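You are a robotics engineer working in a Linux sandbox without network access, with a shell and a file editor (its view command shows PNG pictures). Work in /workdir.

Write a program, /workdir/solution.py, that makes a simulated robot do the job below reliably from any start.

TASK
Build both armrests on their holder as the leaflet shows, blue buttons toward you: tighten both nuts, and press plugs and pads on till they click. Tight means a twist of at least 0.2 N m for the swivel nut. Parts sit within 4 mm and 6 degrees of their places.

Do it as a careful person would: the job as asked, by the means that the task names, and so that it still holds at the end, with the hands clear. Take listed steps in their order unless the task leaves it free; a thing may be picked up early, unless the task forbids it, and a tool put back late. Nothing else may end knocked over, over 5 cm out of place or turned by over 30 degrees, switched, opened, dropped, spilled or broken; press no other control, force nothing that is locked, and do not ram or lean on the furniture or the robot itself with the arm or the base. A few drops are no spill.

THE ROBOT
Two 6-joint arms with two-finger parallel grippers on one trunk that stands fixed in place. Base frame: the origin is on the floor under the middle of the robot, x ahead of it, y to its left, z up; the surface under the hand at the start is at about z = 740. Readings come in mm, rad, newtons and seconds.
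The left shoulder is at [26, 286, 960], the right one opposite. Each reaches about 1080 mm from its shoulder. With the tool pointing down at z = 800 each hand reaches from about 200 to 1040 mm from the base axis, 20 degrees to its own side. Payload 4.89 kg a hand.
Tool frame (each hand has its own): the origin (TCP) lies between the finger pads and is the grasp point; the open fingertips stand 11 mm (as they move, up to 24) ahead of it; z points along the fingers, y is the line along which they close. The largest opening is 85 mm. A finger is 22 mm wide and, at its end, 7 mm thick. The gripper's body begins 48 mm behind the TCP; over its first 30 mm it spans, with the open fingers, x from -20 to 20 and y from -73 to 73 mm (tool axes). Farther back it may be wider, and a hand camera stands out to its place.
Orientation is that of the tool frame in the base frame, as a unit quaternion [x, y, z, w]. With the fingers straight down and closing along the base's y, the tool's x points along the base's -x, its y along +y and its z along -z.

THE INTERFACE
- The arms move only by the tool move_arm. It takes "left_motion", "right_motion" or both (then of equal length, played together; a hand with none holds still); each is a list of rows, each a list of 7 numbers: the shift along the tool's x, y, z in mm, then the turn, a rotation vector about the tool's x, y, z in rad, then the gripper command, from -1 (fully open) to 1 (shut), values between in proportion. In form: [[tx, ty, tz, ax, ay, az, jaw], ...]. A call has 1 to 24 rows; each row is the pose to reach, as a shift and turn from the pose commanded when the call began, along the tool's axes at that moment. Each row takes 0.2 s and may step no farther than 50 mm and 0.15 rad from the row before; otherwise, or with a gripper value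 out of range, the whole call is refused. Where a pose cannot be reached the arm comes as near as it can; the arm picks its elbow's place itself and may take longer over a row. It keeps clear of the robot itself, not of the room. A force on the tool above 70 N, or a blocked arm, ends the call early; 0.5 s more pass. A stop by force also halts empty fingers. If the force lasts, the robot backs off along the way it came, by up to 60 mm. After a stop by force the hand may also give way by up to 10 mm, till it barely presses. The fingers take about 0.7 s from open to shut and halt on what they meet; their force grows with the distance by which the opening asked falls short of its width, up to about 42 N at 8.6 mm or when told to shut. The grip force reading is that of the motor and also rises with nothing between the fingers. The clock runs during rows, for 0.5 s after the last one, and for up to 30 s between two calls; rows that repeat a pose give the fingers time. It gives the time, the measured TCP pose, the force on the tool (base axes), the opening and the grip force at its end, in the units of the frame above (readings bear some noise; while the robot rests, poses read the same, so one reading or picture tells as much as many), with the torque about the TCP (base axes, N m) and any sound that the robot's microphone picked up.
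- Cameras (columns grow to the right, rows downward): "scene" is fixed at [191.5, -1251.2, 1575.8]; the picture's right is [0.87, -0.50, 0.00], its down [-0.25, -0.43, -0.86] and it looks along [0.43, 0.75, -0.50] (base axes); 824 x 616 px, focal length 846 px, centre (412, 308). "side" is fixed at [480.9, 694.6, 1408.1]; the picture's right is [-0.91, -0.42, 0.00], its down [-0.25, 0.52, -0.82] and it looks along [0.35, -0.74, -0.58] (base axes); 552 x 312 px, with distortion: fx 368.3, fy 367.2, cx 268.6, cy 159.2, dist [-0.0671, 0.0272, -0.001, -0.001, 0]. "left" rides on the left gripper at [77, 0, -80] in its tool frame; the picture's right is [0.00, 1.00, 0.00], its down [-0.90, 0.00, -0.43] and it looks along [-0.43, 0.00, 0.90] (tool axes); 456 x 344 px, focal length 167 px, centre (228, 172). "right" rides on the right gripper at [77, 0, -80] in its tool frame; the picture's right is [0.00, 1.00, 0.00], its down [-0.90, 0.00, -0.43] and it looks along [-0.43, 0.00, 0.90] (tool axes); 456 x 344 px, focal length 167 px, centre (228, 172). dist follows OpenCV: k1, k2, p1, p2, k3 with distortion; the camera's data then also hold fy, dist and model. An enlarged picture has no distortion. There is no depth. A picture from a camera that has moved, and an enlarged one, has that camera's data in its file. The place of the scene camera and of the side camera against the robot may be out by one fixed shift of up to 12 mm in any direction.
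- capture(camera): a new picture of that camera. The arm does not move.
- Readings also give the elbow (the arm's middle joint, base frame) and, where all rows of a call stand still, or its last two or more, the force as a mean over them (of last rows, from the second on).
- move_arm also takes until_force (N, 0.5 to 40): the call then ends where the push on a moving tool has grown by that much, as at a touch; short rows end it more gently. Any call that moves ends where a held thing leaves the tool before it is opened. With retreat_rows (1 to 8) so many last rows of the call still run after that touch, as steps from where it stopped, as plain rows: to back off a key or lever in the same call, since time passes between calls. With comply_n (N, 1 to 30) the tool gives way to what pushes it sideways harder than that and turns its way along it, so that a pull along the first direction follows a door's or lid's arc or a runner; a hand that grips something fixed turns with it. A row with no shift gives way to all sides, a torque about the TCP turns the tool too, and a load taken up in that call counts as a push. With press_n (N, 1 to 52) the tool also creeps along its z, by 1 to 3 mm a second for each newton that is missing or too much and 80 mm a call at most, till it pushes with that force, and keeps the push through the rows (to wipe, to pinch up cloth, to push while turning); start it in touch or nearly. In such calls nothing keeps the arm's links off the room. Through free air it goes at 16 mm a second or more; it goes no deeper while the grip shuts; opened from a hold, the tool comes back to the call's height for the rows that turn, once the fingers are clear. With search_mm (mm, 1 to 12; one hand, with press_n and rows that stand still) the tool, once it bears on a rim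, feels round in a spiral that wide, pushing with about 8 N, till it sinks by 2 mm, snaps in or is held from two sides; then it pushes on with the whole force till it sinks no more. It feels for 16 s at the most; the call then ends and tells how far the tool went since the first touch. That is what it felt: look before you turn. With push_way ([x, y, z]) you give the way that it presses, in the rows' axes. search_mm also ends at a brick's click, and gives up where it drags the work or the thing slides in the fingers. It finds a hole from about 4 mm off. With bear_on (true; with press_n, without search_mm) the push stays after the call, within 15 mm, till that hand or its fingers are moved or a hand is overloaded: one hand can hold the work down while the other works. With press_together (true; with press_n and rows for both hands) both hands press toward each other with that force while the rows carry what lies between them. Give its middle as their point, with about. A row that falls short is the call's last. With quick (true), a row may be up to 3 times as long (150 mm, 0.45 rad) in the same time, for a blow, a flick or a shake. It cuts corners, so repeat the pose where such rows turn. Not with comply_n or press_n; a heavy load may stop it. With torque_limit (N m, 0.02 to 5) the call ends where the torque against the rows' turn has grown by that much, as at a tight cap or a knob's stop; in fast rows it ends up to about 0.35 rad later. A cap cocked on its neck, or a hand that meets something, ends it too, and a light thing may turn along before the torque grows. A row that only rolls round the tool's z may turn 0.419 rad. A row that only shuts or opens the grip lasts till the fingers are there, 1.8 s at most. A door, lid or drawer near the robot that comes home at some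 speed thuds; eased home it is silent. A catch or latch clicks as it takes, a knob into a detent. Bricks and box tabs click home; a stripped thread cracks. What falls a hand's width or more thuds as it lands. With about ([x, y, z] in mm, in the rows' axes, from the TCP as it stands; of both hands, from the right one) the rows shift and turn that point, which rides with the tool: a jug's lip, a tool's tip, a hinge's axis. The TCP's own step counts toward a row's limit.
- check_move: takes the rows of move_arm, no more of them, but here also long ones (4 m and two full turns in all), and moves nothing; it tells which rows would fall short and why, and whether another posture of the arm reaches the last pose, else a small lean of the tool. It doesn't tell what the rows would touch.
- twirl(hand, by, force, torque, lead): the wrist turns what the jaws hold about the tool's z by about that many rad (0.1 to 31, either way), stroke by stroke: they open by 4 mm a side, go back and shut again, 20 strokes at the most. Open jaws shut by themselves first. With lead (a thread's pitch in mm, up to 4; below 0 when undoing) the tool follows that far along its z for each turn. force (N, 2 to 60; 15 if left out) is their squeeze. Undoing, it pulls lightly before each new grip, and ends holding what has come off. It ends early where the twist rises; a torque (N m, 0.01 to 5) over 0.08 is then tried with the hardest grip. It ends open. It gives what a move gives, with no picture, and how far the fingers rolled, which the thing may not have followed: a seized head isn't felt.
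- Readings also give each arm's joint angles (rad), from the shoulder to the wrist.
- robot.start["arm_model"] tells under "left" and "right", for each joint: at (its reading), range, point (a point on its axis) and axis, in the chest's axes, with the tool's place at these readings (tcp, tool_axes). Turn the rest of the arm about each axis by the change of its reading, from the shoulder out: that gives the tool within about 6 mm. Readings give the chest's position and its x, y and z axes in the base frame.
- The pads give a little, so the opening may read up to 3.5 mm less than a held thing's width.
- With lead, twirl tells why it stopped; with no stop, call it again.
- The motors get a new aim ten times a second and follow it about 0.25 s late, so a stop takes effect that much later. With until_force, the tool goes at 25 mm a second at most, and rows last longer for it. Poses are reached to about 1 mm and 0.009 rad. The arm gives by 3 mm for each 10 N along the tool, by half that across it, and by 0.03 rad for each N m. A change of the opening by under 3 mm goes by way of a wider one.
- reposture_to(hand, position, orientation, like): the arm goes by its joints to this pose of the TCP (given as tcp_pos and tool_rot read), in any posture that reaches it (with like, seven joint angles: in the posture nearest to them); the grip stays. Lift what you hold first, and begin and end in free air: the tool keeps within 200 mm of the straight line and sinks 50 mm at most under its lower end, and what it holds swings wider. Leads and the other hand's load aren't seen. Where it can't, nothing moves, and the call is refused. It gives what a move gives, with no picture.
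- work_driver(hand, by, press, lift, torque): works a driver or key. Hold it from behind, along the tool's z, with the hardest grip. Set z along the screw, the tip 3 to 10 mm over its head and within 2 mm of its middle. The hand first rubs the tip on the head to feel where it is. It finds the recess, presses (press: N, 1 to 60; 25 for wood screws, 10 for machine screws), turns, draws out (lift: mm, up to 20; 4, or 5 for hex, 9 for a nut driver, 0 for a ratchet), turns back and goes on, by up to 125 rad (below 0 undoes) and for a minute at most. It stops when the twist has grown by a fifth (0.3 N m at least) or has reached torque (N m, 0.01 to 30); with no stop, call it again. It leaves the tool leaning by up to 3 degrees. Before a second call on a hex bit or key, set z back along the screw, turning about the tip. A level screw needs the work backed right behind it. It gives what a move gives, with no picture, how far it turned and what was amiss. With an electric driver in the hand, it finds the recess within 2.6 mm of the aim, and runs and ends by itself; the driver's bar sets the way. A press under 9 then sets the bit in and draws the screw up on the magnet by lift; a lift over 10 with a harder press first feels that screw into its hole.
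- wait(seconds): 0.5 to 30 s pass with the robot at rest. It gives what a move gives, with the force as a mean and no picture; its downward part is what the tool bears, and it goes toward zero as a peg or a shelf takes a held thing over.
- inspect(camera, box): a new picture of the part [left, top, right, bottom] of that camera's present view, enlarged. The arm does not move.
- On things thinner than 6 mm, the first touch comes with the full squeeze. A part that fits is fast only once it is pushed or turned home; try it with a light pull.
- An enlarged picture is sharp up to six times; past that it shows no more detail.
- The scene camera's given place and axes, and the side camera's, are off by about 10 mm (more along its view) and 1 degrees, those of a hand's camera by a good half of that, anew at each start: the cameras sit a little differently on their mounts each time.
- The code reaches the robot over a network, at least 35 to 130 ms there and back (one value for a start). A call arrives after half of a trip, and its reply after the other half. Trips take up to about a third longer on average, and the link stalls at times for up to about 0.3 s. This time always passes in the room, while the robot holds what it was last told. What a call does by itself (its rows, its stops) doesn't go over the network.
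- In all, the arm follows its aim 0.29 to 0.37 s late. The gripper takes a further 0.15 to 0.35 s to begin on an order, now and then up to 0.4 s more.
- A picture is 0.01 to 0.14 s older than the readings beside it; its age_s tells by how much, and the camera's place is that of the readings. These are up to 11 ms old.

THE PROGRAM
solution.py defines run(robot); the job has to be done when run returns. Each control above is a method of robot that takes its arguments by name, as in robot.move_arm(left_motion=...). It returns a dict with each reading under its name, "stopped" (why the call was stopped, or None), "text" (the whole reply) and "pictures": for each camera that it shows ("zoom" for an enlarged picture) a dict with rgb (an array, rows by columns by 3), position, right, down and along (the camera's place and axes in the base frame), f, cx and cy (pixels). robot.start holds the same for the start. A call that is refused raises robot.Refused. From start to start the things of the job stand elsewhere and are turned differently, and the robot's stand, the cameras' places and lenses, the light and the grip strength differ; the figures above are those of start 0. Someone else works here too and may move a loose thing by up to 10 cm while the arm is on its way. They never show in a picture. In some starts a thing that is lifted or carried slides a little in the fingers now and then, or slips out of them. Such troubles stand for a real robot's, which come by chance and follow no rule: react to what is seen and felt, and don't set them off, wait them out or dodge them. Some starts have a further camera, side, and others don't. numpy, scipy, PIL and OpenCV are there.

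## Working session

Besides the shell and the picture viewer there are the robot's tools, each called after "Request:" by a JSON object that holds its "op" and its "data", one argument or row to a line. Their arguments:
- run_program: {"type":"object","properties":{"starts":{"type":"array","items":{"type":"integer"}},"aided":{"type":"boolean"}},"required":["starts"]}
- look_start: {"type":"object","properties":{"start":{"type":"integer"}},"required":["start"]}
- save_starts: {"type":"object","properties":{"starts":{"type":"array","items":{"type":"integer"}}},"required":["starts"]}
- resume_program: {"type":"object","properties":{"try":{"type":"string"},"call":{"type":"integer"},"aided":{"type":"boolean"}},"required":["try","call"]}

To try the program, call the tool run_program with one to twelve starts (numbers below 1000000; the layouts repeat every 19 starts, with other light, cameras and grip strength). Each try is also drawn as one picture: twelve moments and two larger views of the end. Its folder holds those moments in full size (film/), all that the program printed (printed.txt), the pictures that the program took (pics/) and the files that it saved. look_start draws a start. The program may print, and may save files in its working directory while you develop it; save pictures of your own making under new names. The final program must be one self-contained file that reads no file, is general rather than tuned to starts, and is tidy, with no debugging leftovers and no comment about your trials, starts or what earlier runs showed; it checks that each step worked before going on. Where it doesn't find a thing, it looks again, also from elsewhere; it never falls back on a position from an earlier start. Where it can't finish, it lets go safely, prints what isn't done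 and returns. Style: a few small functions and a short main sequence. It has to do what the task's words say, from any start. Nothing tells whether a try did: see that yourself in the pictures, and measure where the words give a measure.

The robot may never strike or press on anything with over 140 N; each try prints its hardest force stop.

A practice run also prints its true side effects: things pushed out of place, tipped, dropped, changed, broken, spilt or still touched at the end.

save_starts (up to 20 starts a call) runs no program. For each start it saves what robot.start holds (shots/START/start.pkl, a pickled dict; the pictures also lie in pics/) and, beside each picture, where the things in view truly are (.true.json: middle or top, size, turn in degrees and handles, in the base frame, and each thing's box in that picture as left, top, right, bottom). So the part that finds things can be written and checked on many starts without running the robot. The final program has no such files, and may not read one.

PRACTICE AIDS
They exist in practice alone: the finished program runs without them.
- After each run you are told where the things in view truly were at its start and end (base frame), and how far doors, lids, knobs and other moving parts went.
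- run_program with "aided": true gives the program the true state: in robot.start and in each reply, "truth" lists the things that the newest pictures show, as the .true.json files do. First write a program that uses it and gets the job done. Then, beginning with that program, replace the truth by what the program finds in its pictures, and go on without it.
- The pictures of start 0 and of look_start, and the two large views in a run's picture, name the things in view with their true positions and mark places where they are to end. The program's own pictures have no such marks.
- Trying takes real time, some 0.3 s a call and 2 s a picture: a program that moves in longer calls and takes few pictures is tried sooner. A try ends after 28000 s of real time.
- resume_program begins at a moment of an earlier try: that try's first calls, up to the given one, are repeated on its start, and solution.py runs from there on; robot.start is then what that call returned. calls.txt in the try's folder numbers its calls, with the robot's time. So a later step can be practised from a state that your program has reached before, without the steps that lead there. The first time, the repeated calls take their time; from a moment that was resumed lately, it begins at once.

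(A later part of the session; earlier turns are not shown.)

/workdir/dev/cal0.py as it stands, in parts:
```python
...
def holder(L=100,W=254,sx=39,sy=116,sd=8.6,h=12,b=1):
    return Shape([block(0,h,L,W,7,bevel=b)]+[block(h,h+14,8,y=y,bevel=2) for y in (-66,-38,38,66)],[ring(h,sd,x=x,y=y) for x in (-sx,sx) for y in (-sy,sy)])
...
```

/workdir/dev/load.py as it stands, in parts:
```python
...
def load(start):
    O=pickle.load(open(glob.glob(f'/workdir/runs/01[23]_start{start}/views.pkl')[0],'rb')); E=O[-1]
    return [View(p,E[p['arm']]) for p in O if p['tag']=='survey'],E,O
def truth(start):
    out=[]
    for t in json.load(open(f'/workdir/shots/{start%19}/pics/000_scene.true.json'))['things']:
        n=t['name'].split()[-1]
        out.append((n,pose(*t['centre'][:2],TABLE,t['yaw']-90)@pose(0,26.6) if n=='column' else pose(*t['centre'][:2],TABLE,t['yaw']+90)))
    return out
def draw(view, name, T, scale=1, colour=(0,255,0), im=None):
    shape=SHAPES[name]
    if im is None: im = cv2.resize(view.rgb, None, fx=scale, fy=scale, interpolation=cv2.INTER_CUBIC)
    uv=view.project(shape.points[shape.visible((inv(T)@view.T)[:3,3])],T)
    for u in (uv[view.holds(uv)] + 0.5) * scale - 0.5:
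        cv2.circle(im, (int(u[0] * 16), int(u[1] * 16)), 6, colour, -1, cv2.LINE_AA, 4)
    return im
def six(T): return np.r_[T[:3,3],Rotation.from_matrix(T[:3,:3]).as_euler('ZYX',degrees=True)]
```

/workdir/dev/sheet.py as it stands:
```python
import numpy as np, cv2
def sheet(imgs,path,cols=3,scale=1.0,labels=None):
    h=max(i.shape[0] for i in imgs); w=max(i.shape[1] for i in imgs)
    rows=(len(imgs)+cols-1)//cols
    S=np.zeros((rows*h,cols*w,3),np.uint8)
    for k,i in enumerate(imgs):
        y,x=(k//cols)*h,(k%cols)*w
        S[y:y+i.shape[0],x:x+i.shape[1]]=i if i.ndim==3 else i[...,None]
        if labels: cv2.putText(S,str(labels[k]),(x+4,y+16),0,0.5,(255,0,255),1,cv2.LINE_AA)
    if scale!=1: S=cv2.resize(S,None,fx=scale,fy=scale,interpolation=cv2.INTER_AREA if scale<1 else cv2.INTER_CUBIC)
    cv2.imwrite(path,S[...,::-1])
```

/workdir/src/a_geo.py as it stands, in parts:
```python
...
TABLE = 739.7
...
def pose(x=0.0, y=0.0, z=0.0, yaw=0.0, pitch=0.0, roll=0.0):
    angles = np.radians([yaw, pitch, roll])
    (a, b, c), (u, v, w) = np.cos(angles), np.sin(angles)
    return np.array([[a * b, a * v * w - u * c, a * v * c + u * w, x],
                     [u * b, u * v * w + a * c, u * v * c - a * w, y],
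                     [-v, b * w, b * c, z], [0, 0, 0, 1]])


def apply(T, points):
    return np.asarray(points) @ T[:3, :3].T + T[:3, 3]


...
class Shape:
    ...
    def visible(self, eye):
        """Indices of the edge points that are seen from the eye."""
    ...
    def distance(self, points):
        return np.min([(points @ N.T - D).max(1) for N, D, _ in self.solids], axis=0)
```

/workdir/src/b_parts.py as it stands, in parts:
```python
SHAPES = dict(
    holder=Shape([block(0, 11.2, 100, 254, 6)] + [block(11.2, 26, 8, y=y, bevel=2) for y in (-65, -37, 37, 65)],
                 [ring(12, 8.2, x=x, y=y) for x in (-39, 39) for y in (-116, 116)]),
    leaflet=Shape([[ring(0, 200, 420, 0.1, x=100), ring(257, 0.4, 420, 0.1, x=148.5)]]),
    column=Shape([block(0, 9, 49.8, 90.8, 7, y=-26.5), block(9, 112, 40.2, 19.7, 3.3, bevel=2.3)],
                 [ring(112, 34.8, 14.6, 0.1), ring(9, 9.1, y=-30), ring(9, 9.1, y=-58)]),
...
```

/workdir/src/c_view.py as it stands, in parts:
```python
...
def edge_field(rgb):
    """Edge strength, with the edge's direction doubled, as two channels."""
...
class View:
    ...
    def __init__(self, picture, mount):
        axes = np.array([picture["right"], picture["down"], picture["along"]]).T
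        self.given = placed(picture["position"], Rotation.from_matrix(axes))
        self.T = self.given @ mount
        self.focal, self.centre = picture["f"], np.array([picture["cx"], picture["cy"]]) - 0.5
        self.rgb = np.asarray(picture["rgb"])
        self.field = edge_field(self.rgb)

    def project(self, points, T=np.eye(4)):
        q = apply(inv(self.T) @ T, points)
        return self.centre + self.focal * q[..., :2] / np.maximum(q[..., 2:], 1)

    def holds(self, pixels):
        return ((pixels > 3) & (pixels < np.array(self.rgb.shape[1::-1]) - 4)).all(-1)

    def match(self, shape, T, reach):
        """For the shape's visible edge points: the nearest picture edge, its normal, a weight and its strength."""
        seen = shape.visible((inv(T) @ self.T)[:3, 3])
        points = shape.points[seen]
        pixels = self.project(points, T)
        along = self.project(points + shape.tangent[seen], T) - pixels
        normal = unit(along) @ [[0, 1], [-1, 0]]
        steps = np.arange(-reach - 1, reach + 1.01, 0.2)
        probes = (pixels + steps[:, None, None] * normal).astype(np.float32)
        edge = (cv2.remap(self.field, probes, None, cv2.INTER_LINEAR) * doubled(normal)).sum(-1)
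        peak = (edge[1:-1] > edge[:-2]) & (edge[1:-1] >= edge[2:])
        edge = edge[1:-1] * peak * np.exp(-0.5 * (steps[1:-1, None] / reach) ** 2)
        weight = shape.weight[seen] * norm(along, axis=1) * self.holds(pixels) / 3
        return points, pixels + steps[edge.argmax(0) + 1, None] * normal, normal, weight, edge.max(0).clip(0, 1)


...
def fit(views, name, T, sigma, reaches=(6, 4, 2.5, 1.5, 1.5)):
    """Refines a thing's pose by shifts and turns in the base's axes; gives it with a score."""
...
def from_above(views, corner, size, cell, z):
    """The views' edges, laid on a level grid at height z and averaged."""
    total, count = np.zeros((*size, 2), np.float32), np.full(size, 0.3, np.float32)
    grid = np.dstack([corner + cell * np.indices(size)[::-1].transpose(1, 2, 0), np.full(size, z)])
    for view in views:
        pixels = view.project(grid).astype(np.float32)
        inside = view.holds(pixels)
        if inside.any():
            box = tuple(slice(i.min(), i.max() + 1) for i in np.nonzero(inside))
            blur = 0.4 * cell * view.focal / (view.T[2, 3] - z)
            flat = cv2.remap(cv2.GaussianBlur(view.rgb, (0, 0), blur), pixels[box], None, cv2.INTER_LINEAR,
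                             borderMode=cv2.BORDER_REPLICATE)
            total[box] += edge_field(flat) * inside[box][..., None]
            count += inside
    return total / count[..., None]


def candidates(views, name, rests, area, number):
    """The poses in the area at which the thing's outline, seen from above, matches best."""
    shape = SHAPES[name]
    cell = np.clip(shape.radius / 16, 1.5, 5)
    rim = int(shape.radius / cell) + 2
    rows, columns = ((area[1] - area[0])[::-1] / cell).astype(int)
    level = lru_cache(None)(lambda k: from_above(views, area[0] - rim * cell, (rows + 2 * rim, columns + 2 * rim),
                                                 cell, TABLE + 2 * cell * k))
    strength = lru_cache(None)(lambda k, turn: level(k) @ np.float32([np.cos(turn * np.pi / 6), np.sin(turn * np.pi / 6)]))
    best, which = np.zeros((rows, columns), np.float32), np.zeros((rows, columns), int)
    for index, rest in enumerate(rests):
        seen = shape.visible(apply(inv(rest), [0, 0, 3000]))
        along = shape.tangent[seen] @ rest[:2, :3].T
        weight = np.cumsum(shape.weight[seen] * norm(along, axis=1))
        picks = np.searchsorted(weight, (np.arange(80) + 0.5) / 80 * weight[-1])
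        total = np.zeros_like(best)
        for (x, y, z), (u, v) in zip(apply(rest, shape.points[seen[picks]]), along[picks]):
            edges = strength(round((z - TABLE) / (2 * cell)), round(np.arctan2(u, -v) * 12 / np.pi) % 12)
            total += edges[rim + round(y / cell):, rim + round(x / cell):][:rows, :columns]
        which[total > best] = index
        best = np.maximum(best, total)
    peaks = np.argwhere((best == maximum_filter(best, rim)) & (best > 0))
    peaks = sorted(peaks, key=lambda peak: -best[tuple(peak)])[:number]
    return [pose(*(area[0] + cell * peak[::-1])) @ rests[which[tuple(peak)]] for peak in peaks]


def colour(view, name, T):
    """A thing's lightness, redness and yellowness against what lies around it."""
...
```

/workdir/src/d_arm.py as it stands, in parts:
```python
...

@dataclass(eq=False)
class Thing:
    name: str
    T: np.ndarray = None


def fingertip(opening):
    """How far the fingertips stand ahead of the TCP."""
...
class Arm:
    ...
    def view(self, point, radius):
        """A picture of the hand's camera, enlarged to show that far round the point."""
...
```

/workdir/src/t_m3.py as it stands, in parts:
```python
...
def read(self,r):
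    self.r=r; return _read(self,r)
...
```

```bash
cd /workdir; export OMP_NUM_THREADS=1 OPENBLAS_NUM_THREADS=1; cat > dev/col.py <<'EOF'
exec(open('/workdir/dev/load.py').read())
np.set_printoptions(precision=2)
from collections import defaultdict
D=defaultdict(list); ims=[]
for s in range(57,76):
    V,E,O=load(s)
    for n,T in truth(s):
        sh=SHAPES[n]; vs=[v for v in V if v.holds(v.project(sh.skin,T)).mean()>.6]
        if not vs: print(s,n,'unseen',T[:3,3]); continue
        T2,sc=fit(vs,n,T,(3,3,0,3),(3,2,1.5))
        c=np.median([colour(v,n,T2) for v in vs],0)
        D[n].append(np.r_[sc,c,len(vs),norm(T2[:3,3]-T[:3,3])])
    H=E['H']; vs=[v for v in V if v.holds(v.project(SHAPES['leaflet'].skin,H@pose(210,-31))).mean()>.15]
    c=[fit(vs,'leaflet',H@pose(210+dx,-31+dy),(20,20,0,5),(14,9,6,4,2,1.5)) for dx in (-20,0,20) for dy in (-30,0,30,60)]
    L,sc=max(c,key=lambda c:c[1]); print(s,H[:2,3].round(),'leaflet',six(inv(H)@L)[:4].round(1),round(sc,2))
for n,d in D.items():
    d=np.array(d); print(n,'min',d.min(0),'med',np.median(d,0),'max',d.max(0))
EOF
time python dev/col.py
```

```text
57 [ 800. -160.] leaflet [208.1 -34.4   0.   -0.6] 0.48
58 [800. -10.] leaflet [210.   29.4   0.   -0.6] 0.53
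59 [ 750. -161.] leaflet [206.5 -15.4   0.   -1.9] 0.52
60 [850. -10.] leaflet [211.2   7.3   0.    1.1] 0.54
61 [750. -10.] leaflet [209.9 -29.1   0.   -3.7] 0.46
62 [801. -60.] leaflet [209.3  -1.7   0.   -0.3] 0.42
63 [749. -10.] leaflet [213.9  -0.1   0.    1.8] 0.27
64 [750.  40.] leaflet [209.3  -0.6   0.    0.1] 0.5
65 [750. -60.] leaflet [218.4  -4.    0.    0.4] 0.43
66 [ 750. -110.] leaflet [218.1  12.3   0.   -1.2] 0.42
67 [750.  40.] leaflet [220.  -20.4   0.   -1. ] 0.5
68 [850. -60.] leaflet [218.5 -47.1   0.    0.2] 0.31
69 [850. -10.] leaflet [190.9 -12.1   0.    3. ] 0.4
70 [800. -11.] leaflet [213.2 -20.8   0.   -0.8] 0.39
71 [800.  40.] leaflet [218.1 -49.5   0.    0.1] 0.49
72 [800. -60.] leaflet [209.7  17.5   0.   -0.4] 0.41
73 [800. -61.] leaflet [212.4  -1.9   0.   -2.8] 0.38
74 [750. -60.] leaflet [218.1  20.2   0.    0.3] 0.48
75 [ 750. -160.] leaflet [208.7  -1.4   0.   -0.6] 0.48
column min [ 0.41 -0.91 -0.02 -0.05  1.    0.11] med [ 0.56 -0.72 -0.   -0.02  2.    0.87] max [ 0.67 -0.3   0.02  0.    4.    1.67]
collar min [ 0.38 -0.57 -0.02 -0.1   1.    0.17] med [ 0.49 -0.43 -0.01 -0.02  3.    0.7 ] max [ 0.55 -0.3   0.   -0.    5.    2.01]
sleeve min [ 0.43 -0.85 -0.02 -0.07  1.    0.1 ] med [ 0.6  -0.62 -0.01 -0.03  2.    0.6 ] max [ 0.78 -0.36  0.01 -0.02  4.    1.43]
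latch min [ 0.44 -0.47  0.36  0.28  2.    0.12] med [ 0.54 -0.39  0.43  0.42  3.    0.71] max [ 0.65 -0.26  0.47  0.53  5.    1.94]
disc min [0.53 0.21 0.01 0.02 1.   0.23] med [0.68 0.25 0.02 0.04 3.   0.65] max [0.74 0.31 0.02 0.05 4.   1.99]
plate min [ 0.37 -0.24 -0.03 -0.12  1.    0.21] med [ 0.47 -0.22 -0.02 -0.04  3.    0.88] max [ 0.55 -0.13 -0.01 -0.03  4.    1.97]
spacer min [ 0.45 -0.61  0.04  0.26  1.    0.03] med [ 0.62 -0.26  0.19  0.63  3.    0.5 ] max [0.75 0.23 0.22 0.72 5.   1.91]
plug min [ 0.29  0.24 -0.   -0.06  2.    0.1 ] med [0.39 0.27 0.01 0.04 3.   0.77] max [0.45 0.32 0.02 0.05 4.   1.45]
nut min [ 0.46 -0.53  0.55  0.06  2.    0.17] med [ 0.58 -0.47  0.62  0.09  3.    0.61] max [ 0.64 -0.4   0.7   0.1   4.    1.77]
real	1m15.601s
user	1m18.501s
sys	0m1.454s
```

```bash
cd /workdir; export OMP_NUM_THREADS=1 OPENBLAS_NUM_THREADS=1; cat >> src/b_parts.py <<'EOF'


@dataclass
class Kind:
    """What is known of a kind of part besides its shape."""
    turns: int      # how many turns about its upright axis leave it looking the same
    tint: tuple     # lightness, redness and yellowness against the table
    base: str       # the part that it is lined up with
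    height: float   # of its underside over the table, once in place
    entry: float    # how far it sinks from the first touch
    pinches: tuple  # x and z of the point pinched, turn of the closing line, width, depth of the fingertips
    falls: tuple    # pitch and roll of the ways in which it may lie besides upright
    drop: float = 0.0   # how far over its place the fingers have to let it go
    ahead: float = 0.0  # its place along x, from the armrest's axis


ROUND = 24
SIDES = ((0, 90), (0, -90), (90, 0), (-90, 0))
KINDS = dict(
    column=Kind(1, (-0.65, 0, 0), "holder", 12, 14,
                ((0, 90, 0, 20, 16), (0, 90, 90, 40, 16), (0, 52, 0, 20, 12), (0, 52, 90, 40, 10)),
                ((93, 0), (-93, 0), (0, -95), (0, 121))),
    collar=Kind(2, (-0.4, 0, 0), "column", 22, 102, ((0, 8, 0, 34, 5), (0, 8, 90, 58, 5)), SIDES[::2], drop=34),
    plug=Kind(2, (0.3, 0, 0), "column", 114, 10, ((0, 15, 0, 23, 4.5), (0, 15, 90, 45, 4.5)), (*SIDES[::2], (0, 180))),
    sleeve=Kind(1, (-0.6, 0, 0), "column", 38, 97,
                ((0, 116, 0, 46, 18), (0, 55, 0, 35.5, 10), (0, 48, 90, 57.5, 10), (0, 144, 0, 8, 10), (0, 144, 90, 8, 10)),
                ((0, 92.6), (0, -92.6), (101.6, 0), (-101.6, 0))),
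    latch=Kind(4, (-0.4, 0.43, 0.42), "sleeve", 149.5, 12.5, ((0, 14, 0, 16, 3.5), (0, 14, 90, 16, 3.5)), SIDES[:1],
               drop=3.5, ahead=-37),
    disc=Kind(ROUND, (0.25, 0, 0), "sleeve", 162, 38, ((0, 6, 0, 40, 4.5),), SIDES[:1]),
    plate=Kind(2, (-0.2, 0, -0.04), "sleeve", 170, 30, tuple((x, 7, 0, 48, 5.5) for x in (0, -30, 30)),
               ((0, 180), (0, 157), (0, 90))),
    spacer=Kind(ROUND, (-0.2, 0.17, 0.55), "plate", 180, 20, ((0, 6, 0, 22, 4.5),), SIDES[:1]),
    nut=Kind(ROUND, (-0.45, 0.62, 0.09), "plate", 194.5, 5.5, ((0, 10, 0, 25.5, 5.5),), ((0, 90), (0, 180))),
    pad=Kind(2, (-0.75, 0, 0), "plate", 180, 9.5, tuple((x, 14, 0, 58, 10) for x in (0, -40, 40)), ((0, 180), (0, 90))),
)


@dataclass(eq=False)
class Thing:
    name: str
    T: np.ndarray

    @property
    def middle(self):
        return apply(self.T, SHAPES[self.name].middle)
EOF
python - <<'EOF'
s=open('/workdir/src/d_arm.py').read()
s=s.replace('''@dataclass(eq=False)
class Thing:
    name: str
    T: np.ndarray = None


''','')
open('/workdir/src/d_arm.py','w').write(s)
s=open('/workdir/src/c_view.py').read()
s=s.replace('''        self.field = edge_field(self.rgb)
''','''        self.field, self.unknown = edge_field(self.rgb), np.ones(self.rgb.shape[:2], np.uint8)
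''')
s=s.replace('''    def match(self, shape, T, reach):''','''    def shows(self, name, T):
        return self.holds(self.project(SHAPES[name].skin, T)).mean() > 0.3

    def explain(self, thing):
        """Wipes out the edges of a known thing; of the leaflet, its drawings too."""
        shape = SHAPES[thing.name]
        pixels = self.project(shape.points[shape.visible((inv(thing.T) @ self.T)[:3, 3])], thing.T).round().astype(np.int32)
        if thing.name == "leaflet":
            cv2.fillConvexPoly(self.unknown, cv2.convexHull(pixels), 0)
        for pixel in pixels[self.holds(pixels)].tolist():
            cv2.circle(self.unknown, pixel, 2, 0, -1)
        self.field *= self.unknown[..., None]

    def match(self, shape, T, reach):''')
s=s.replace('''            total[box] += edge_field(flat) * inside[box][..., None]
''','''            unknown = cv2.remap(view.unknown, pixels[box], None, cv2.INTER_NEAREST)
            total[box] += edge_field(flat) * (inside[box] * unknown)[..., None]
''')
open('/workdir/src/c_view.py','w').write(s)
EOF
cat > src/e_find.py <<'EOF'


# ---------------------------------------------------------------- finding things

WORKTOP = np.array([[380.0, -760.0], [1200.0, 620.0]])
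UPRIGHT = ((0, 0),)


def rests(name, tilts, step=6):
    """The thing lying on the table with its middle over the origin, at each of the tilts and all turns."""
    shape, poses = SHAPES[name], []
    for tilt in tilts:
        T = pose(0, 0, 0, 0, *tilt)
        T[:3, 3] = [*-apply(T, shape.middle)[:2], TABLE - any(tilt) * apply(T, shape.points)[:, 2].min()]
        turns = KINDS[name].turns if name in KINDS and not any(tilt) else 1
        poses += [pose(yaw=yaw) @ T for yaw in np.arange(0, 360 / turns, step)]
    return poses


def is_upright(T):
    return T[2, 2] > 0.9


def spread(name, T, shift, rise=0.0, tilt=0.0):
    """How far a fit may move a thing; a round one that stands upright has no turn to find."""
    return shift, shift, rise, shift * (not (name in KINDS and KINDS[name].turns == ROUND and abs(T[2, 2]) > 0.9)), tilt, tilt


def likeness(view, name, T):
    """How well the picture shows that thing there, by its outline and its colour."""
    _, _, _, length, strength = view.match(SHAPES[name], T, 1.5)
    score = length @ strength / (length.sum() + 1e-9)
    score *= min(1, 1.3 * view.holds(view.project(SHAPES[name].skin, T)).mean())
    if name in KINDS:
        tint = np.array(KINDS[name].tint)
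        slack = [0.2 + 0.4 * abs(tint[0]) + tint[2], 0.1 + 0.4 * tint[1:].max(), 0.12 + 0.45 * tint[1:].max()]
        score /= 1 + (((colour(view, name, T) - tint) / slack) ** 6).sum()
    return score


def judge(views, name, T, shift=4.0, reaches=(4, 2.5, 1.5, 1.5)):
    """Fits a thing in the views that show it, and gives its pose and its likeness in the best of them."""
    views = [view for view in views if view.shows(name, T)]
    if not views:
        return T, 0.0
    T, _ = fit(views, name, T, spread(name, T, shift), reaches)
    return T, max(likeness(view, name, T) for view in views)


def about_turn(name, T):
    pivot = pose(*apply(T, SHAPES[name].middle))
    return pivot @ pose(yaw=180) @ inv(pivot) @ T


def overlaps(thing, things):
    return any((SHAPES[other.name].distance(apply(inv(other.T) @ thing.T, SHAPES[thing.name].skin)) < 0).mean() > 0.15
               for other in things)


def search(views, name, tilts, area=WORKTOP):
    """The likely poses of a part, each with its likeness, the best first."""
    guesses = candidates(views, name, rests(name, tilts, 6 if len(tilts) == 1 else 10), area, 8)
    if name == "sleeve":
        guesses += [about_turn(name, T) for T in guesses[:3]]
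    return sorted((judge(views, name, T) for T in guesses), key=lambda guess: -guess[1])
EOF
cat > dev/find1.py <<'EOF'
exec(open('/workdir/dev/load.py').read())
np.set_printoptions(precision=2)
for s in map(int,sys.argv[1:]):
    t0=time.process_time()
    V,E,O=load(s); H=Thing('holder',E['H']); things=[H]
    for v in V: v.explain(H)
    g=candidates(V,'leaflet',rests('leaflet',UPRIGHT,3),WORKTOP+[[0,0],[150,0]],4)
    c=[fit([v for v in V if v.holds(v.project(SHAPES['leaflet'].skin,T)).any()],'leaflet',T,(10,10,0,3),(9,6,4,2,1.5)) for T in g]
    L,sc=max(c,key=lambda c:c[1]); print(s,'leaflet',six(inv(H.T)@L)[:4].round(1),[round(float(a[1]),2) for a in c])
    things.append(Thing('leaflet',L))
    for v in V: v.explain(things[-1])
    tr=truth(s); line=''
    for n in sorted(KINDS,key=lambda n:-SHAPES[n].radius):
        got=[];rej=0
        for T,sc in search(V,n,UPRIGHT):
            th=Thing(n,T)
            if overlaps(th,things): continue
            if len(got)==2: rej=sc; break
            got.append(sc); things.append(th)
            for v in V: v.explain(th)
        line+=f' {n} {min(got):.2f}/{rej:.2f}'
    print(line,f'{time.process_time()-t0:.0f}s')
    for n,T in tr:
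        th=min((t for t in things if t.name==n),key=lambda t:norm(t.T[:3,3]-T[:3,3])); e=six(inv(T)@th.T); p=360/KINDS[n].turns
        if norm(e[:3])>3 or (KINDS[n].turns!=ROUND and abs((e[3]+p/2)%p-p/2)>5): print('    BAD',n,T[:2,3],e)
    pickle.dump([(t.name,t.T) for t in things],open(f'/workdir/dev/found{s%19}.pkl','wb'))
EOF
(python dev/find1.py 57 58 59 60 61 62 63 64 65 66 > /tmp/a.txt 2>&1 &  python dev/find1.py 67 68 69 70 71 72 73 74 75 > /tmp/b.txt 2>&1; wait); cat /tmp/a.txt /tmp/b.txt
```

```text
57 leaflet [-472.4  -24.6   -0.3   -0.3] [0.23, 0.21, 0.3, 0.35]
 pad 0.51/0.05 sleeve 0.58/0.25 plate 0.41/0.15 column 0.54/0.03 collar 0.49/0.17 plug 0.46/0.43 disc 0.70/0.30 latch 0.53/0.30 nut 0.61/0.05 spacer 0.68/0.10 37s
    BAD plug [630. 201.] [337.13 -33.54   0.    94.67   0.     0.  ]
58 leaflet [-473.2  291.8   -0.5   -0.3] [0.35, 0.09, 0.39, 0.21]
 pad 0.35/0.15 sleeve 0.61/0.07 plate 0.45/0.25 column 0.51/0.03 collar 0.44/0.21 plug 0.35/0.06 disc 0.69/0.26 latch 0.49/0.23 nut 0.59/0.03 spacer 0.64/0.03 37s
59 leaflet [206.6 -15.7  -0.1  -1.9] [0.28, 0.25, 0.04, 0.51]
 pad 0.58/0.20 sleeve 0.57/0.32 plate 0.47/0.37 column 0.62/0.03 collar 0.52/0.20 plug 0.46/0.22 disc 0.74/0.25 latch 0.58/0.18 nut 0.60/0.06 spacer 0.62/0.03 37s
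60 leaflet [-493.4  344.4    0.     0.3] [0.35, 0.43, 0.23, 0.39]
 pad 0.46/0.33 sleeve 0.64/0.16 plate 0.53/0.26 column 0.62/0.03 collar 0.53/0.32 plug 0.45/0.41 disc 0.73/0.15 latch 0.58/0.22 nut 0.60/0.04 spacer 0.74/0.24 36s
    BAD plug [805. 415.] [-524.42 -292.59    0.      4.31    0.      0.  ]
61 leaflet [-111.2  395.8   -0.3   89.2] [0.3, 0.12, 0.13, 0.29]
 pad 0.67/0.12 sleeve 0.10/0.05 plate 0.19/0.15 column 0.06/0.03 collar 0.52/0.32 plug 0.46/0.00 disc 0.70/0.31 latch 0.63/0.42 nut 0.65/0.05 spacer 0.66/0.04 37s
    BAD column [945.76 258.6 ] [-47.03 286.59   0.   -42.5    0.     0.  ]
    BAD sleeve [823. 474.] [-506.66 -335.88    0.     63.15    0.      0.  ]
    BAD plate [704. 354.] [172.34 192.18   0.   153.59   0.     0.  ]
62 leaflet [-172.9  121.    -0.3 -179.8] [0.27, 0.29, 0.28, 0.28]
 pad 0.19/0.03 sleeve 0.54/0.11 plate 0.38/0.25 column 0.57/0.24 collar 0.25/0.21 plug 0.40/0.00 disc 0.68/0.21 latch 0.63/0.15 nut 0.57/0.13 spacer 0.59/0.05 36s
    BAD collar [601. 253.] [ 415.4   267.87    0.   -176.02    0.      0.  ]
63 leaflet [-88.1 692.4  -0.2 -90.5] [0.32, 0.08, 0.11, 0.19]
 pad 0.56/0.05 sleeve 0.08/0.05 plate 0.45/0.19 column 0.56/0.19 collar 0.50/0.27 plug 0.38/0.00 disc 0.64/0.20 latch 0.54/0.21 nut 0.08/0.02 spacer 0.05/0.04 36s
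    BAD sleeve [877. 481.] [-205.88  785.74    0.   -141.05    0.      0.  ]
    BAD spacer [891. -77.] [-345.34   -0.56    0.     18.      0.      0.  ]
    BAD nut [732. 477.] [-171.3 -550.9    0.   -27.     0.     0. ]
64 leaflet [ 409.5    0.2   -0.4 -179.9] [0.2, 0.28, 0.25, 0.36]
 pad 0.55/0.09 sleeve 0.55/0.16 plate 0.45/0.18 column 0.56/0.03 collar 0.51/0.13 plug 0.39/0.00 disc 0.73/0.12 latch 0.54/0.41 nut 0.56/0.08 spacer 0.66/0.03 35s
65 leaflet [218.5  -4.   -0.2   0.4] [0.22, 0.14, 0.44, 0.08]
 pad 0.56/0.18 sleeve 0.66/0.24 plate 0.51/0.24 column 0.58/0.02 collar 0.52/0.28 plug 0.42/0.00 disc 0.70/0.13 latch 0.55/0.39 nut 0.58/0.04 spacer 0.59/0.04 35s
66 leaflet [-118.6  445.5   -0.2   89.5] [0.32, 0.08, 0.04, 0.11]
 pad 0.56/0.24 sleeve 0.04/0.02 plate 0.51/0.20 column 0.47/0.06 collar 0.52/0.30 plug 0.46/0.43 disc 0.65/0.28 latch 0.56/0.24 nut 0.57/0.07 spacer 0.61/0.13 37s
    BAD sleeve [841. 438.] [279.22 461.32   0.    21.77   0.     0.  ]
67 leaflet [-104.3  368.4   -0.5   89.3] [0.08, 0.26, 0.28, 0.08]
 pad 0.55/0.15 sleeve 0.63/0.15 plate 0.49/0.11 column 0.25/0.11 collar 0.29/0.26 plug 0.44/0.40 disc 0.68/0.29 latch 0.55/0.37 nut 0.60/0.02 spacer 0.04/0.02 38s
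    BAD collar [795. 474.] [ -47.19 -485.53    0.     60.97    0.      0.  ]
    BAD spacer [693. 448.] [328.53 138.2    0.   146.     0.     0.  ]
    BAD column [ 553.45 -122.08] [ -4.4  -55.12   0.   178.57   0.     0.  ]
    BAD plug [1028.  307.] [-350.48  213.58    0.    -24.41    0.      0.  ]
68 leaflet [-495.7  366.5   -0.3   -0.4] [0.36, 0.17, 0.23, 0.19]
 pad 0.36/0.22 sleeve 0.57/0.18 plate 0.48/0.26 column 0.55/0.02 collar 0.45/0.30 plug 0.48/0.41 disc 0.69/0.20 latch 0.63/0.25 nut 0.60/0.06 spacer 0.67/0.04 37s
69 leaflet [-203.9 -430.    -0.  -179.9] [0.27, 0.26, 0.24, 0.17]
 pad 0.14/0.06 sleeve 0.53/0.15 plate 0.48/0.19 column 0.50/0.21 collar 0.43/0.22 plug 0.42/0.38 disc 0.68/0.25 latch 0.60/0.24 nut 0.55/0.11 spacer 0.60/0.13 37s
    BAD plug [866. 323.] [-476.47  154.42    0.    -36.54    0.      0.  ]
70 leaflet [-176.2  392.9   -0.3   89. ] [0.29, 0.23, 0.2, 0.25]
 pad 0.34/0.04 sleeve 0.53/0.16 plate 0.40/0.10 column 0.50/0.23 collar 0.39/0.20 plug 0.42/0.00 disc 0.69/0.24 latch 0.49/0.21 nut 0.52/0.09 spacer 0.54/0.08 38s
71 leaflet [-173.5  246.5    0.1 -179.9] [0.12, 0.32, 0.27, 0.32]
 pad 0.44/0.35 sleeve 0.65/0.14 plate 0.46/0.13 column 0.56/0.02 collar 0.30/0.25 plug 0.44/0.43 disc 0.23/0.17 latch 0.58/0.22 nut 0.02/0.01 spacer 0.23/0.05 36s
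    BAD collar [600.  77.] [  18.58 -281.7     0.     15.38    0.      0.  ]
    BAD disc [607. 350.] [ 385.35 -314.05    0.     56.      0.      0.  ]
    BAD spacer [539. -95.] [ -68.17 -328.53    0.   -106.      0.      0.  ]
    BAD nut [570. 219.] [-256.98  178.36    0.   -119.      0.      0.  ]
72 leaflet [-469.4  369.4   -0.3   -0.3] [0.26, 0.2, 0.13, 0.27]
 pad 0.48/0.14 sleeve 0.46/0.10 plate 0.40/0.20 column 0.41/0.04 collar 0.42/0.29 plug 0.41/0.40 disc 0.68/0.26 latch 0.54/0.25 nut 0.57/0.10 spacer 0.58/0.03 36s
    BAD plug [936. 327.] [ -11.52  461.38    0.   -164.51    0.      0.  ]
73 leaflet [-173.9  363.    -0.4  179.6] [0.24, 0.22, 0.3, 0.13]
 pad 0.55/0.14 sleeve 0.49/0.10 plate 0.41/0.23 column 0.52/0.22 collar 0.50/0.26 plug 0.43/0.35 disc 0.65/0.26 latch 0.50/0.27 nut 0.07/0.06 spacer 0.21/0.03 36s
    BAD spacer [1021. -360.] [ 72.63 313.18   0.   -11.     0.     0.  ]
    BAD nut [612. 268.] [-370.39  647.42    0.   -177.      0.      0.  ]
74 leaflet [218.3  20.1  -0.3   0.3] [0.38, 0.16, 0.07, 0.48]
 pad 0.60/0.17 sleeve 0.63/0.02 plate 0.44/0.17 column 0.56/0.03 collar 0.53/0.24 plug 0.41/0.00 disc 0.72/0.09 latch 0.60/0.24 nut 0.61/0.07 spacer 0.69/0.02 34s
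75 leaflet [208.9  -1.5  -0.1  -0.6] [0.2, 0.06, 0.1, 0.47]
 pad 0.55/0.15 sleeve 0.49/0.09 plate 0.52/0.30 column 0.48/0.05 collar 0.44/0.20 plug 0.39/0.14 disc 0.57/0.13 latch 0.61/0.30 nut 0.60/0.04 spacer 0.65/0.02 36s
```

```bash
cd /workdir; export OMP_NUM_THREADS=1 OPENBLAS_NUM_THREADS=1; cat > dev/leaf2.py <<'EOF'
exec(open('/workdir/dev/load.py').read())
np.set_printoptions(precision=2)
ims=[]
for s in map(int,sys.argv[1:]):
    V,E,O=load(s); H=Thing('holder',E['H'])
    area=H.middle[:2]+[[200,-200],[450,200]]
    g=candidates(V,'leaflet',[H.T@pose(yaw=y) @pose(-100)-pose(*H.T[:2,3])+np.eye(4) for y in range(-20,21,2)],area,4)
    c=[fit([v for v in V if v.holds(v.project(SHAPES['leaflet'].skin,T)).any()],'leaflet',T,(10,10,0,3),(9,6,4,2,1.5)) for T in g]
    L,sc=max(c,key=lambda c:c[1]); print(s,'leaflet',six(inv(H.T)@L)[:4].round(1),[round(float(a[1]),2) for a in c])
    if s in (63,68): ims+=[draw(v,'leaflet',L) for v in V if v.holds(v.project(SHAPES['leaflet'].skin,L)).mean()>.1][:4]
sheet(ims,'/workdir/pics/a.png',4,.8)
EOF
python dev/leaf2.py $(seq 57 75)
```

```text
57 leaflet [208.2 -34.4   0.   -0.6] [0.5]
58 leaflet [209.9  29.    0.   -0.6] [0.5]
59 leaflet [206.6 -15.7   0.   -1.9] [0.51]
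60 leaflet [ 136.6 -121.     0.     5.4] [0.17, 0.21]
61 leaflet [210.  -29.1   0.   -3.7] [0.47]
62 leaflet [209.4  -1.7   0.   -0.3] [0.42]
63 leaflet [211.9  62.6   0.    1.8] [0.46]
64 leaflet [209.3  -0.7   0.    0.1] [0.49, 0.11]
65 leaflet [218.4  -3.9   0.    0.4] [0.44]
66 leaflet [218.1  12.9   0.   -1.2] [0.43]
67 leaflet [220.  -20.3   0.   -1. ] [0.5]
68 leaflet [218.7 -94.9   0.    0.4] [0.49]
69 leaflet [190.9 -12.2   0.    3. ] [0.39]
70 leaflet [213.2 -20.7   0.   -0.9] [0.41]
71 leaflet [218.2 -49.6   0.    0.2] [0.5]
72 leaflet [209.5  17.8   0.   -0.4] [0.41]
73 leaflet [212.5  -2.    0.   -2.8] [0.4]
74 leaflet [218.2  20.2   0.    0.3] [0.48]
75 leaflet [208.8  -1.4   0.   -0.6] [0.47, 0.11]
```

View /workdir/pics/a.png

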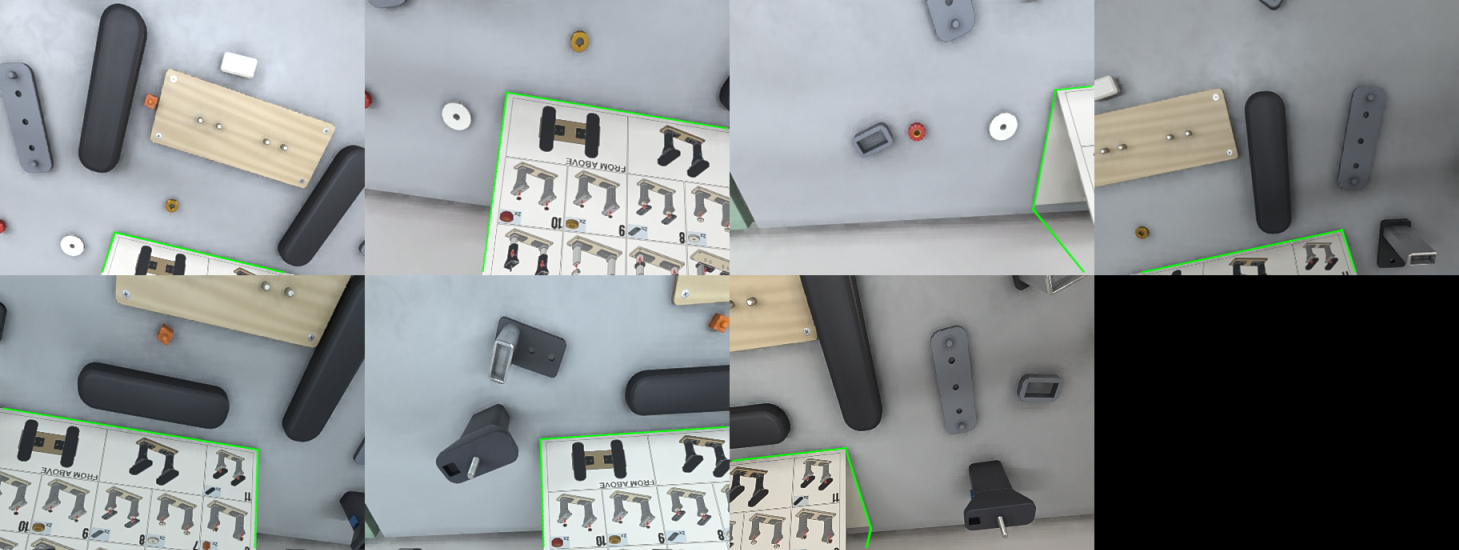

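```bash
cd /workdir; export OMP_NUM_THREADS=1 OPENBLAS_NUM_THREADS=1; sed -i 's/maximum_filter(best, rim)/maximum_filter(best, 11)/' src/c_view.py; cat >> src/e_find.py <<'EOF'


def find_leaflet(views, holder):
    turned = [pose(z=TABLE, yaw=yaw) @ pose(x=-100) for yaw in range(-24, 25, 2)]
    guesses = candidates(views, "leaflet", turned, holder.middle[:2] + [[180, -250], [480, 250]], 12)
    return max((fit([view for view in views if view.holds(view.project(SHAPES["leaflet"].skin, T)).any()],
                    "leaflet", T, (10, 10, 0, 3), (9, 6, 4, 2, 1.5)) for T in guesses), key=lambda guess: guess[1])
EOF
python - <<'EOF'
s=open('/workdir/dev/find1.py').read()
i=s.index("    g=candidates"); j=s.index("    things.append(Thing('leaflet'")
s=s[:i]+"    L,sc=find_leaflet(V,H); print(s,'leaflet',six(inv(H.T)@L)[:4].round(0),round(sc,2),end='')\n"+s[j:]
s=s.replace("sorted(KINDS,key=lambda n:-SHAPES[n].radius)","'pad sleeve column plate collar disc nut spacer latch plug'.split()").replace("{n} {min","{n[:3]} {min")
open('/workdir/dev/find1.py','w').write(s)
EOF
(python dev/find1.py 57 58 59 60 61 62 63 64 65 66 > /tmp/a.txt 2>&1 &  python dev/find1.py 67 68 69 70 71 72 73 74 75 > /tmp/b.txt 2>&1; wait); cat /tmp/a.txt /tmp/b.txt
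```

```text
57 leaflet [208. -34.  -0.  -1.] 0.49 pad 0.51/0.05 sle 0.58/0.25 col 0.54/0.09 pla 0.41/0.15 col 0.49/0.17 dis 0.70/0.13 nut 0.61/0.17 spa 0.68/0.37 lat 0.53/0.01 plu 0.43/0.17 35s
58 leaflet [210.  29.  -1.  -1.] 0.5 pad 0.35/0.02 sle 0.61/0.20 col 0.51/0.12 pla 0.45/0.14 col 0.44/0.22 dis 0.69/0.12 nut 0.59/0.19 spa 0.64/0.36 lat 0.49/0.03 plu 0.35/0.06 35s
59 leaflet [207. -16.  -0.  -2.] 0.51 pad 0.58/0.20 sle 0.57/0.32 col 0.62/0.06 pla 0.47/0.37 col 0.52/0.20 dis 0.74/0.25 nut 0.60/0.24 spa 0.62/0.34 lat 0.58/0.02 plu 0.46/0.22 35s
60 leaflet [211.   7.   0.   1.] 0.51 pad 0.46/0.20 sle 0.64/0.09 col 0.65/0.03 pla 0.53/0.26 col 0.53/0.32 dis 0.73/0.15 nut 0.60/0.15 spa 0.74/0.46 lat 0.58/0.03 plu 0.41/0.00 31s
61 leaflet [210. -29.  -0.  -4.] 0.47 pad 0.67/0.13 sle 0.70/0.05 col 0.62/0.08 pla 0.54/0.15 col 0.58/0.32 dis 0.70/0.12 nut 0.65/0.10 spa 0.66/0.48 lat 0.63/0.03 plu 0.46/0.00 33s
62 leaflet [210.  -2.  -0.  -0.] 0.42 pad 0.62/0.19 sle 0.54/0.11 col 0.57/0.12 pla 0.38/0.25 col 0.47/0.21 dis 0.68/0.19 nut 0.57/0.16 spa 0.59/0.43 lat 0.63/0.03 plu 0.40/0.00 24s
63 leaflet [212.  63.  -0.   2.] 0.46 pad 0.56/0.02 sle 0.62/0.08 col 0.56/0.19 pla 0.47/0.11 col 0.50/0.27 dis 0.64/0.13 nut 0.53/0.14 spa 0.60/0.34 lat 0.54/0.04 plu 0.38/0.00 24s
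64 leaflet [209.  -1.  -0.   0.] 0.49 pad 0.55/0.07 sle 0.55/0.18 col 0.56/0.03 pla 0.45/0.11 col 0.51/0.13 dis 0.73/0.12 nut 0.56/0.18 spa 0.66/0.36 lat 0.54/0.04 plu 0.39/0.00 23s
65 leaflet [219.  -4.  -0.   0.] 0.44 pad 0.56/0.18 sle 0.66/0.16 col 0.58/0.02 pla 0.51/0.26 col 0.52/0.28 dis 0.70/0.13 nut 0.58/0.14 spa 0.59/0.36 lat 0.55/0.03 plu 0.42/0.00 23s
66 leaflet [218.  13.  -0.  -1.] 0.43 pad 0.56/0.12 sle 0.53/0.04 col 0.47/0.12 pla 0.51/0.20 col 0.52/0.14 dis 0.65/0.09 nut 0.57/0.14 spa 0.61/0.36 lat 0.56/0.02 plu 0.43/0.00 26s
67 leaflet [220. -20.  -0.  -1.] 0.49 pad 0.55/0.15 sle 0.65/0.23 col 0.25/0.07 pla 0.49/0.12 col 0.44/0.29 dis 0.68/0.12 nut 0.60/0.25 spa 0.73/0.35 lat 0.55/0.03 plu 0.40/0.00 35s
    BAD column [ 553.45 -122.08] [ -4.4  -55.12   0.   178.57   0.     0.  ]
68 leaflet [219. -95.  -0.   0.] 0.48 pad 0.36/0.22 sle 0.57/0.18 col 0.55/0.02 pla 0.48/0.25 col 0.45/0.30 dis 0.69/0.22 nut 0.60/0.20 spa 0.67/0.42 lat 0.63/0.02 plu 0.41/0.03 34s
69 leaflet [191. -12.  -0.   3.] 0.39 pad 0.52/0.21 sle 0.53/0.07 col 0.50/0.01 pla 0.48/0.21 col 0.43/0.22 dis 0.68/0.20 nut 0.55/0.12 spa 0.60/0.31 lat 0.60/0.03 plu 0.38/0.00 33s
70 leaflet [213. -21.  -0.  -1.] 0.41 pad 0.34/0.02 sle 0.53/0.03 col 0.50/0.02 pla 0.40/0.10 col 0.39/0.20 dis 0.69/0.07 nut 0.52/0.21 spa 0.54/0.31 lat 0.49/0.04 plu 0.42/0.02 31s
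71 leaflet [218. -50.   0.   0.] 0.5 pad 0.44/0.35 sle 0.65/0.07 col 0.56/0.02 pla 0.46/0.12 col 0.53/0.30 dis 0.68/0.09 nut 0.65/0.12 spa 0.57/0.43 lat 0.58/0.04 plu 0.43/0.00 31s
72 leaflet [210.  18.  -0.  -0.] 0.41 pad 0.48/0.01 sle 0.46/0.10 col 0.41/0.04 pla 0.40/0.20 col 0.42/0.29 dis 0.68/0.14 nut 0.57/0.18 spa 0.58/0.38 lat 0.54/0.03 plu 0.40/0.00 26s
73 leaflet [213.  -2.  -0.  -3.] 0.4 pad 0.55/0.14 sle 0.49/0.10 col 0.52/0.02 pla 0.41/0.23 col 0.50/0.21 dis 0.65/0.20 nut 0.52/0.13 spa 0.51/0.39 lat 0.50/0.02 plu 0.35/0.09 25s
74 leaflet [218.  20.  -0.   0.] 0.48 pad 0.60/0.17 sle 0.63/0.02 col 0.56/0.03 pla 0.44/0.24 col 0.53/0.24 dis 0.72/0.09 nut 0.61/0.13 spa 0.69/0.37 lat 0.60/0.03 plu 0.41/0.00 24s
75 leaflet [209.  -1.  -0.  -1.] 0.47 pad 0.55/0.15 sle 0.49/0.04 col 0.48/0.05 pla 0.52/0.30 col 0.44/0.20 dis 0.57/0.13 nut 0.60/0.13 spa 0.65/0.40 lat 0.61/0.02 plu 0.39/0.14 24s
```

```bash
cd /workdir; export OMP_NUM_THREADS=1 OPENBLAS_NUM_THREADS=1; cat > dev/q.py <<'EOF'
exec(open('/workdir/dev/load.py').read())
np.set_printoptions(precision=2)
ims=[]
for s in (58,68,70,71):
    V,E,O=load(s)
    for n,T in pickle.load(open(f'dev/found{s%19}.pkl','rb')):
        if n=='pad':
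            vs=[v for v in V if v.shows(n,T)]; v=max(vs,key=lambda v:likeness(v,n,T))
            print(s,[(round(likeness(v,n,T),2),round(float(v.holds(v.project(SHAPES[n].skin,T)).mean()),2)) for v in vs],colour(v,n,T)); ims.append(draw(v,n,T))
sheet(ims,'/workdir/pics/a.png',4,.8)
EOF
python dev/q.py
```

```text
58 [(np.float64(0.47), 0.83), (np.float64(0.22), 0.32), (np.float64(0.64), 1.0), (np.float64(0.48), 0.54)] [-0.86  0.01 -0.06]
58 [(np.float64(0.06), 0.38), (np.float64(0.32), 1.0), (np.float64(0.31), 0.46), (np.float64(0.3), 0.46), (np.float64(0.36), 1.0)] [-0.78  0.01 -0.06]
68 [(np.float64(0.61), 0.85), (np.float64(0.64), 1.0), (np.float64(0.47), 0.61), (np.float64(0.3), 0.45), (np.float64(0.3), 0.42)] [-0.8   0.01 -0.04]
68 [(np.float64(0.21), 0.69), (np.float64(0.39), 0.7), (np.float64(0.37), 0.78), (np.float64(0.41), 0.75)] [-0.85  0.01 -0.06]
70 [(np.float64(0.31), 0.73), (np.float64(0.48), 1.0), (np.float64(0.35), 0.55), (np.float64(0.23), 0.54)] [-0.75  0.   -0.03]
70 [(np.float64(0.06), 0.44), (np.float64(0.3), 1.0), (np.float64(0.26), 0.47), (np.float64(0.17), 0.49), (np.float64(0.34), 1.0)] [-0.77  0.   -0.04]
71 [(np.float64(0.63), 0.7), (np.float64(0.54), 0.82), (np.float64(0.2), 0.3), (np.float64(0.62), 1.0), (np.float64(0.42), 0.54)] [-0.82  0.01 -0.04]
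71 [(np.float64(0.07), 0.59), (np.float64(0.09), 0.36), (np.float64(0.4), 1.0), (np.float64(0.3), 0.37), (np.float64(0.44), 0.82)] [-0.85 -0.   -0.03]
```

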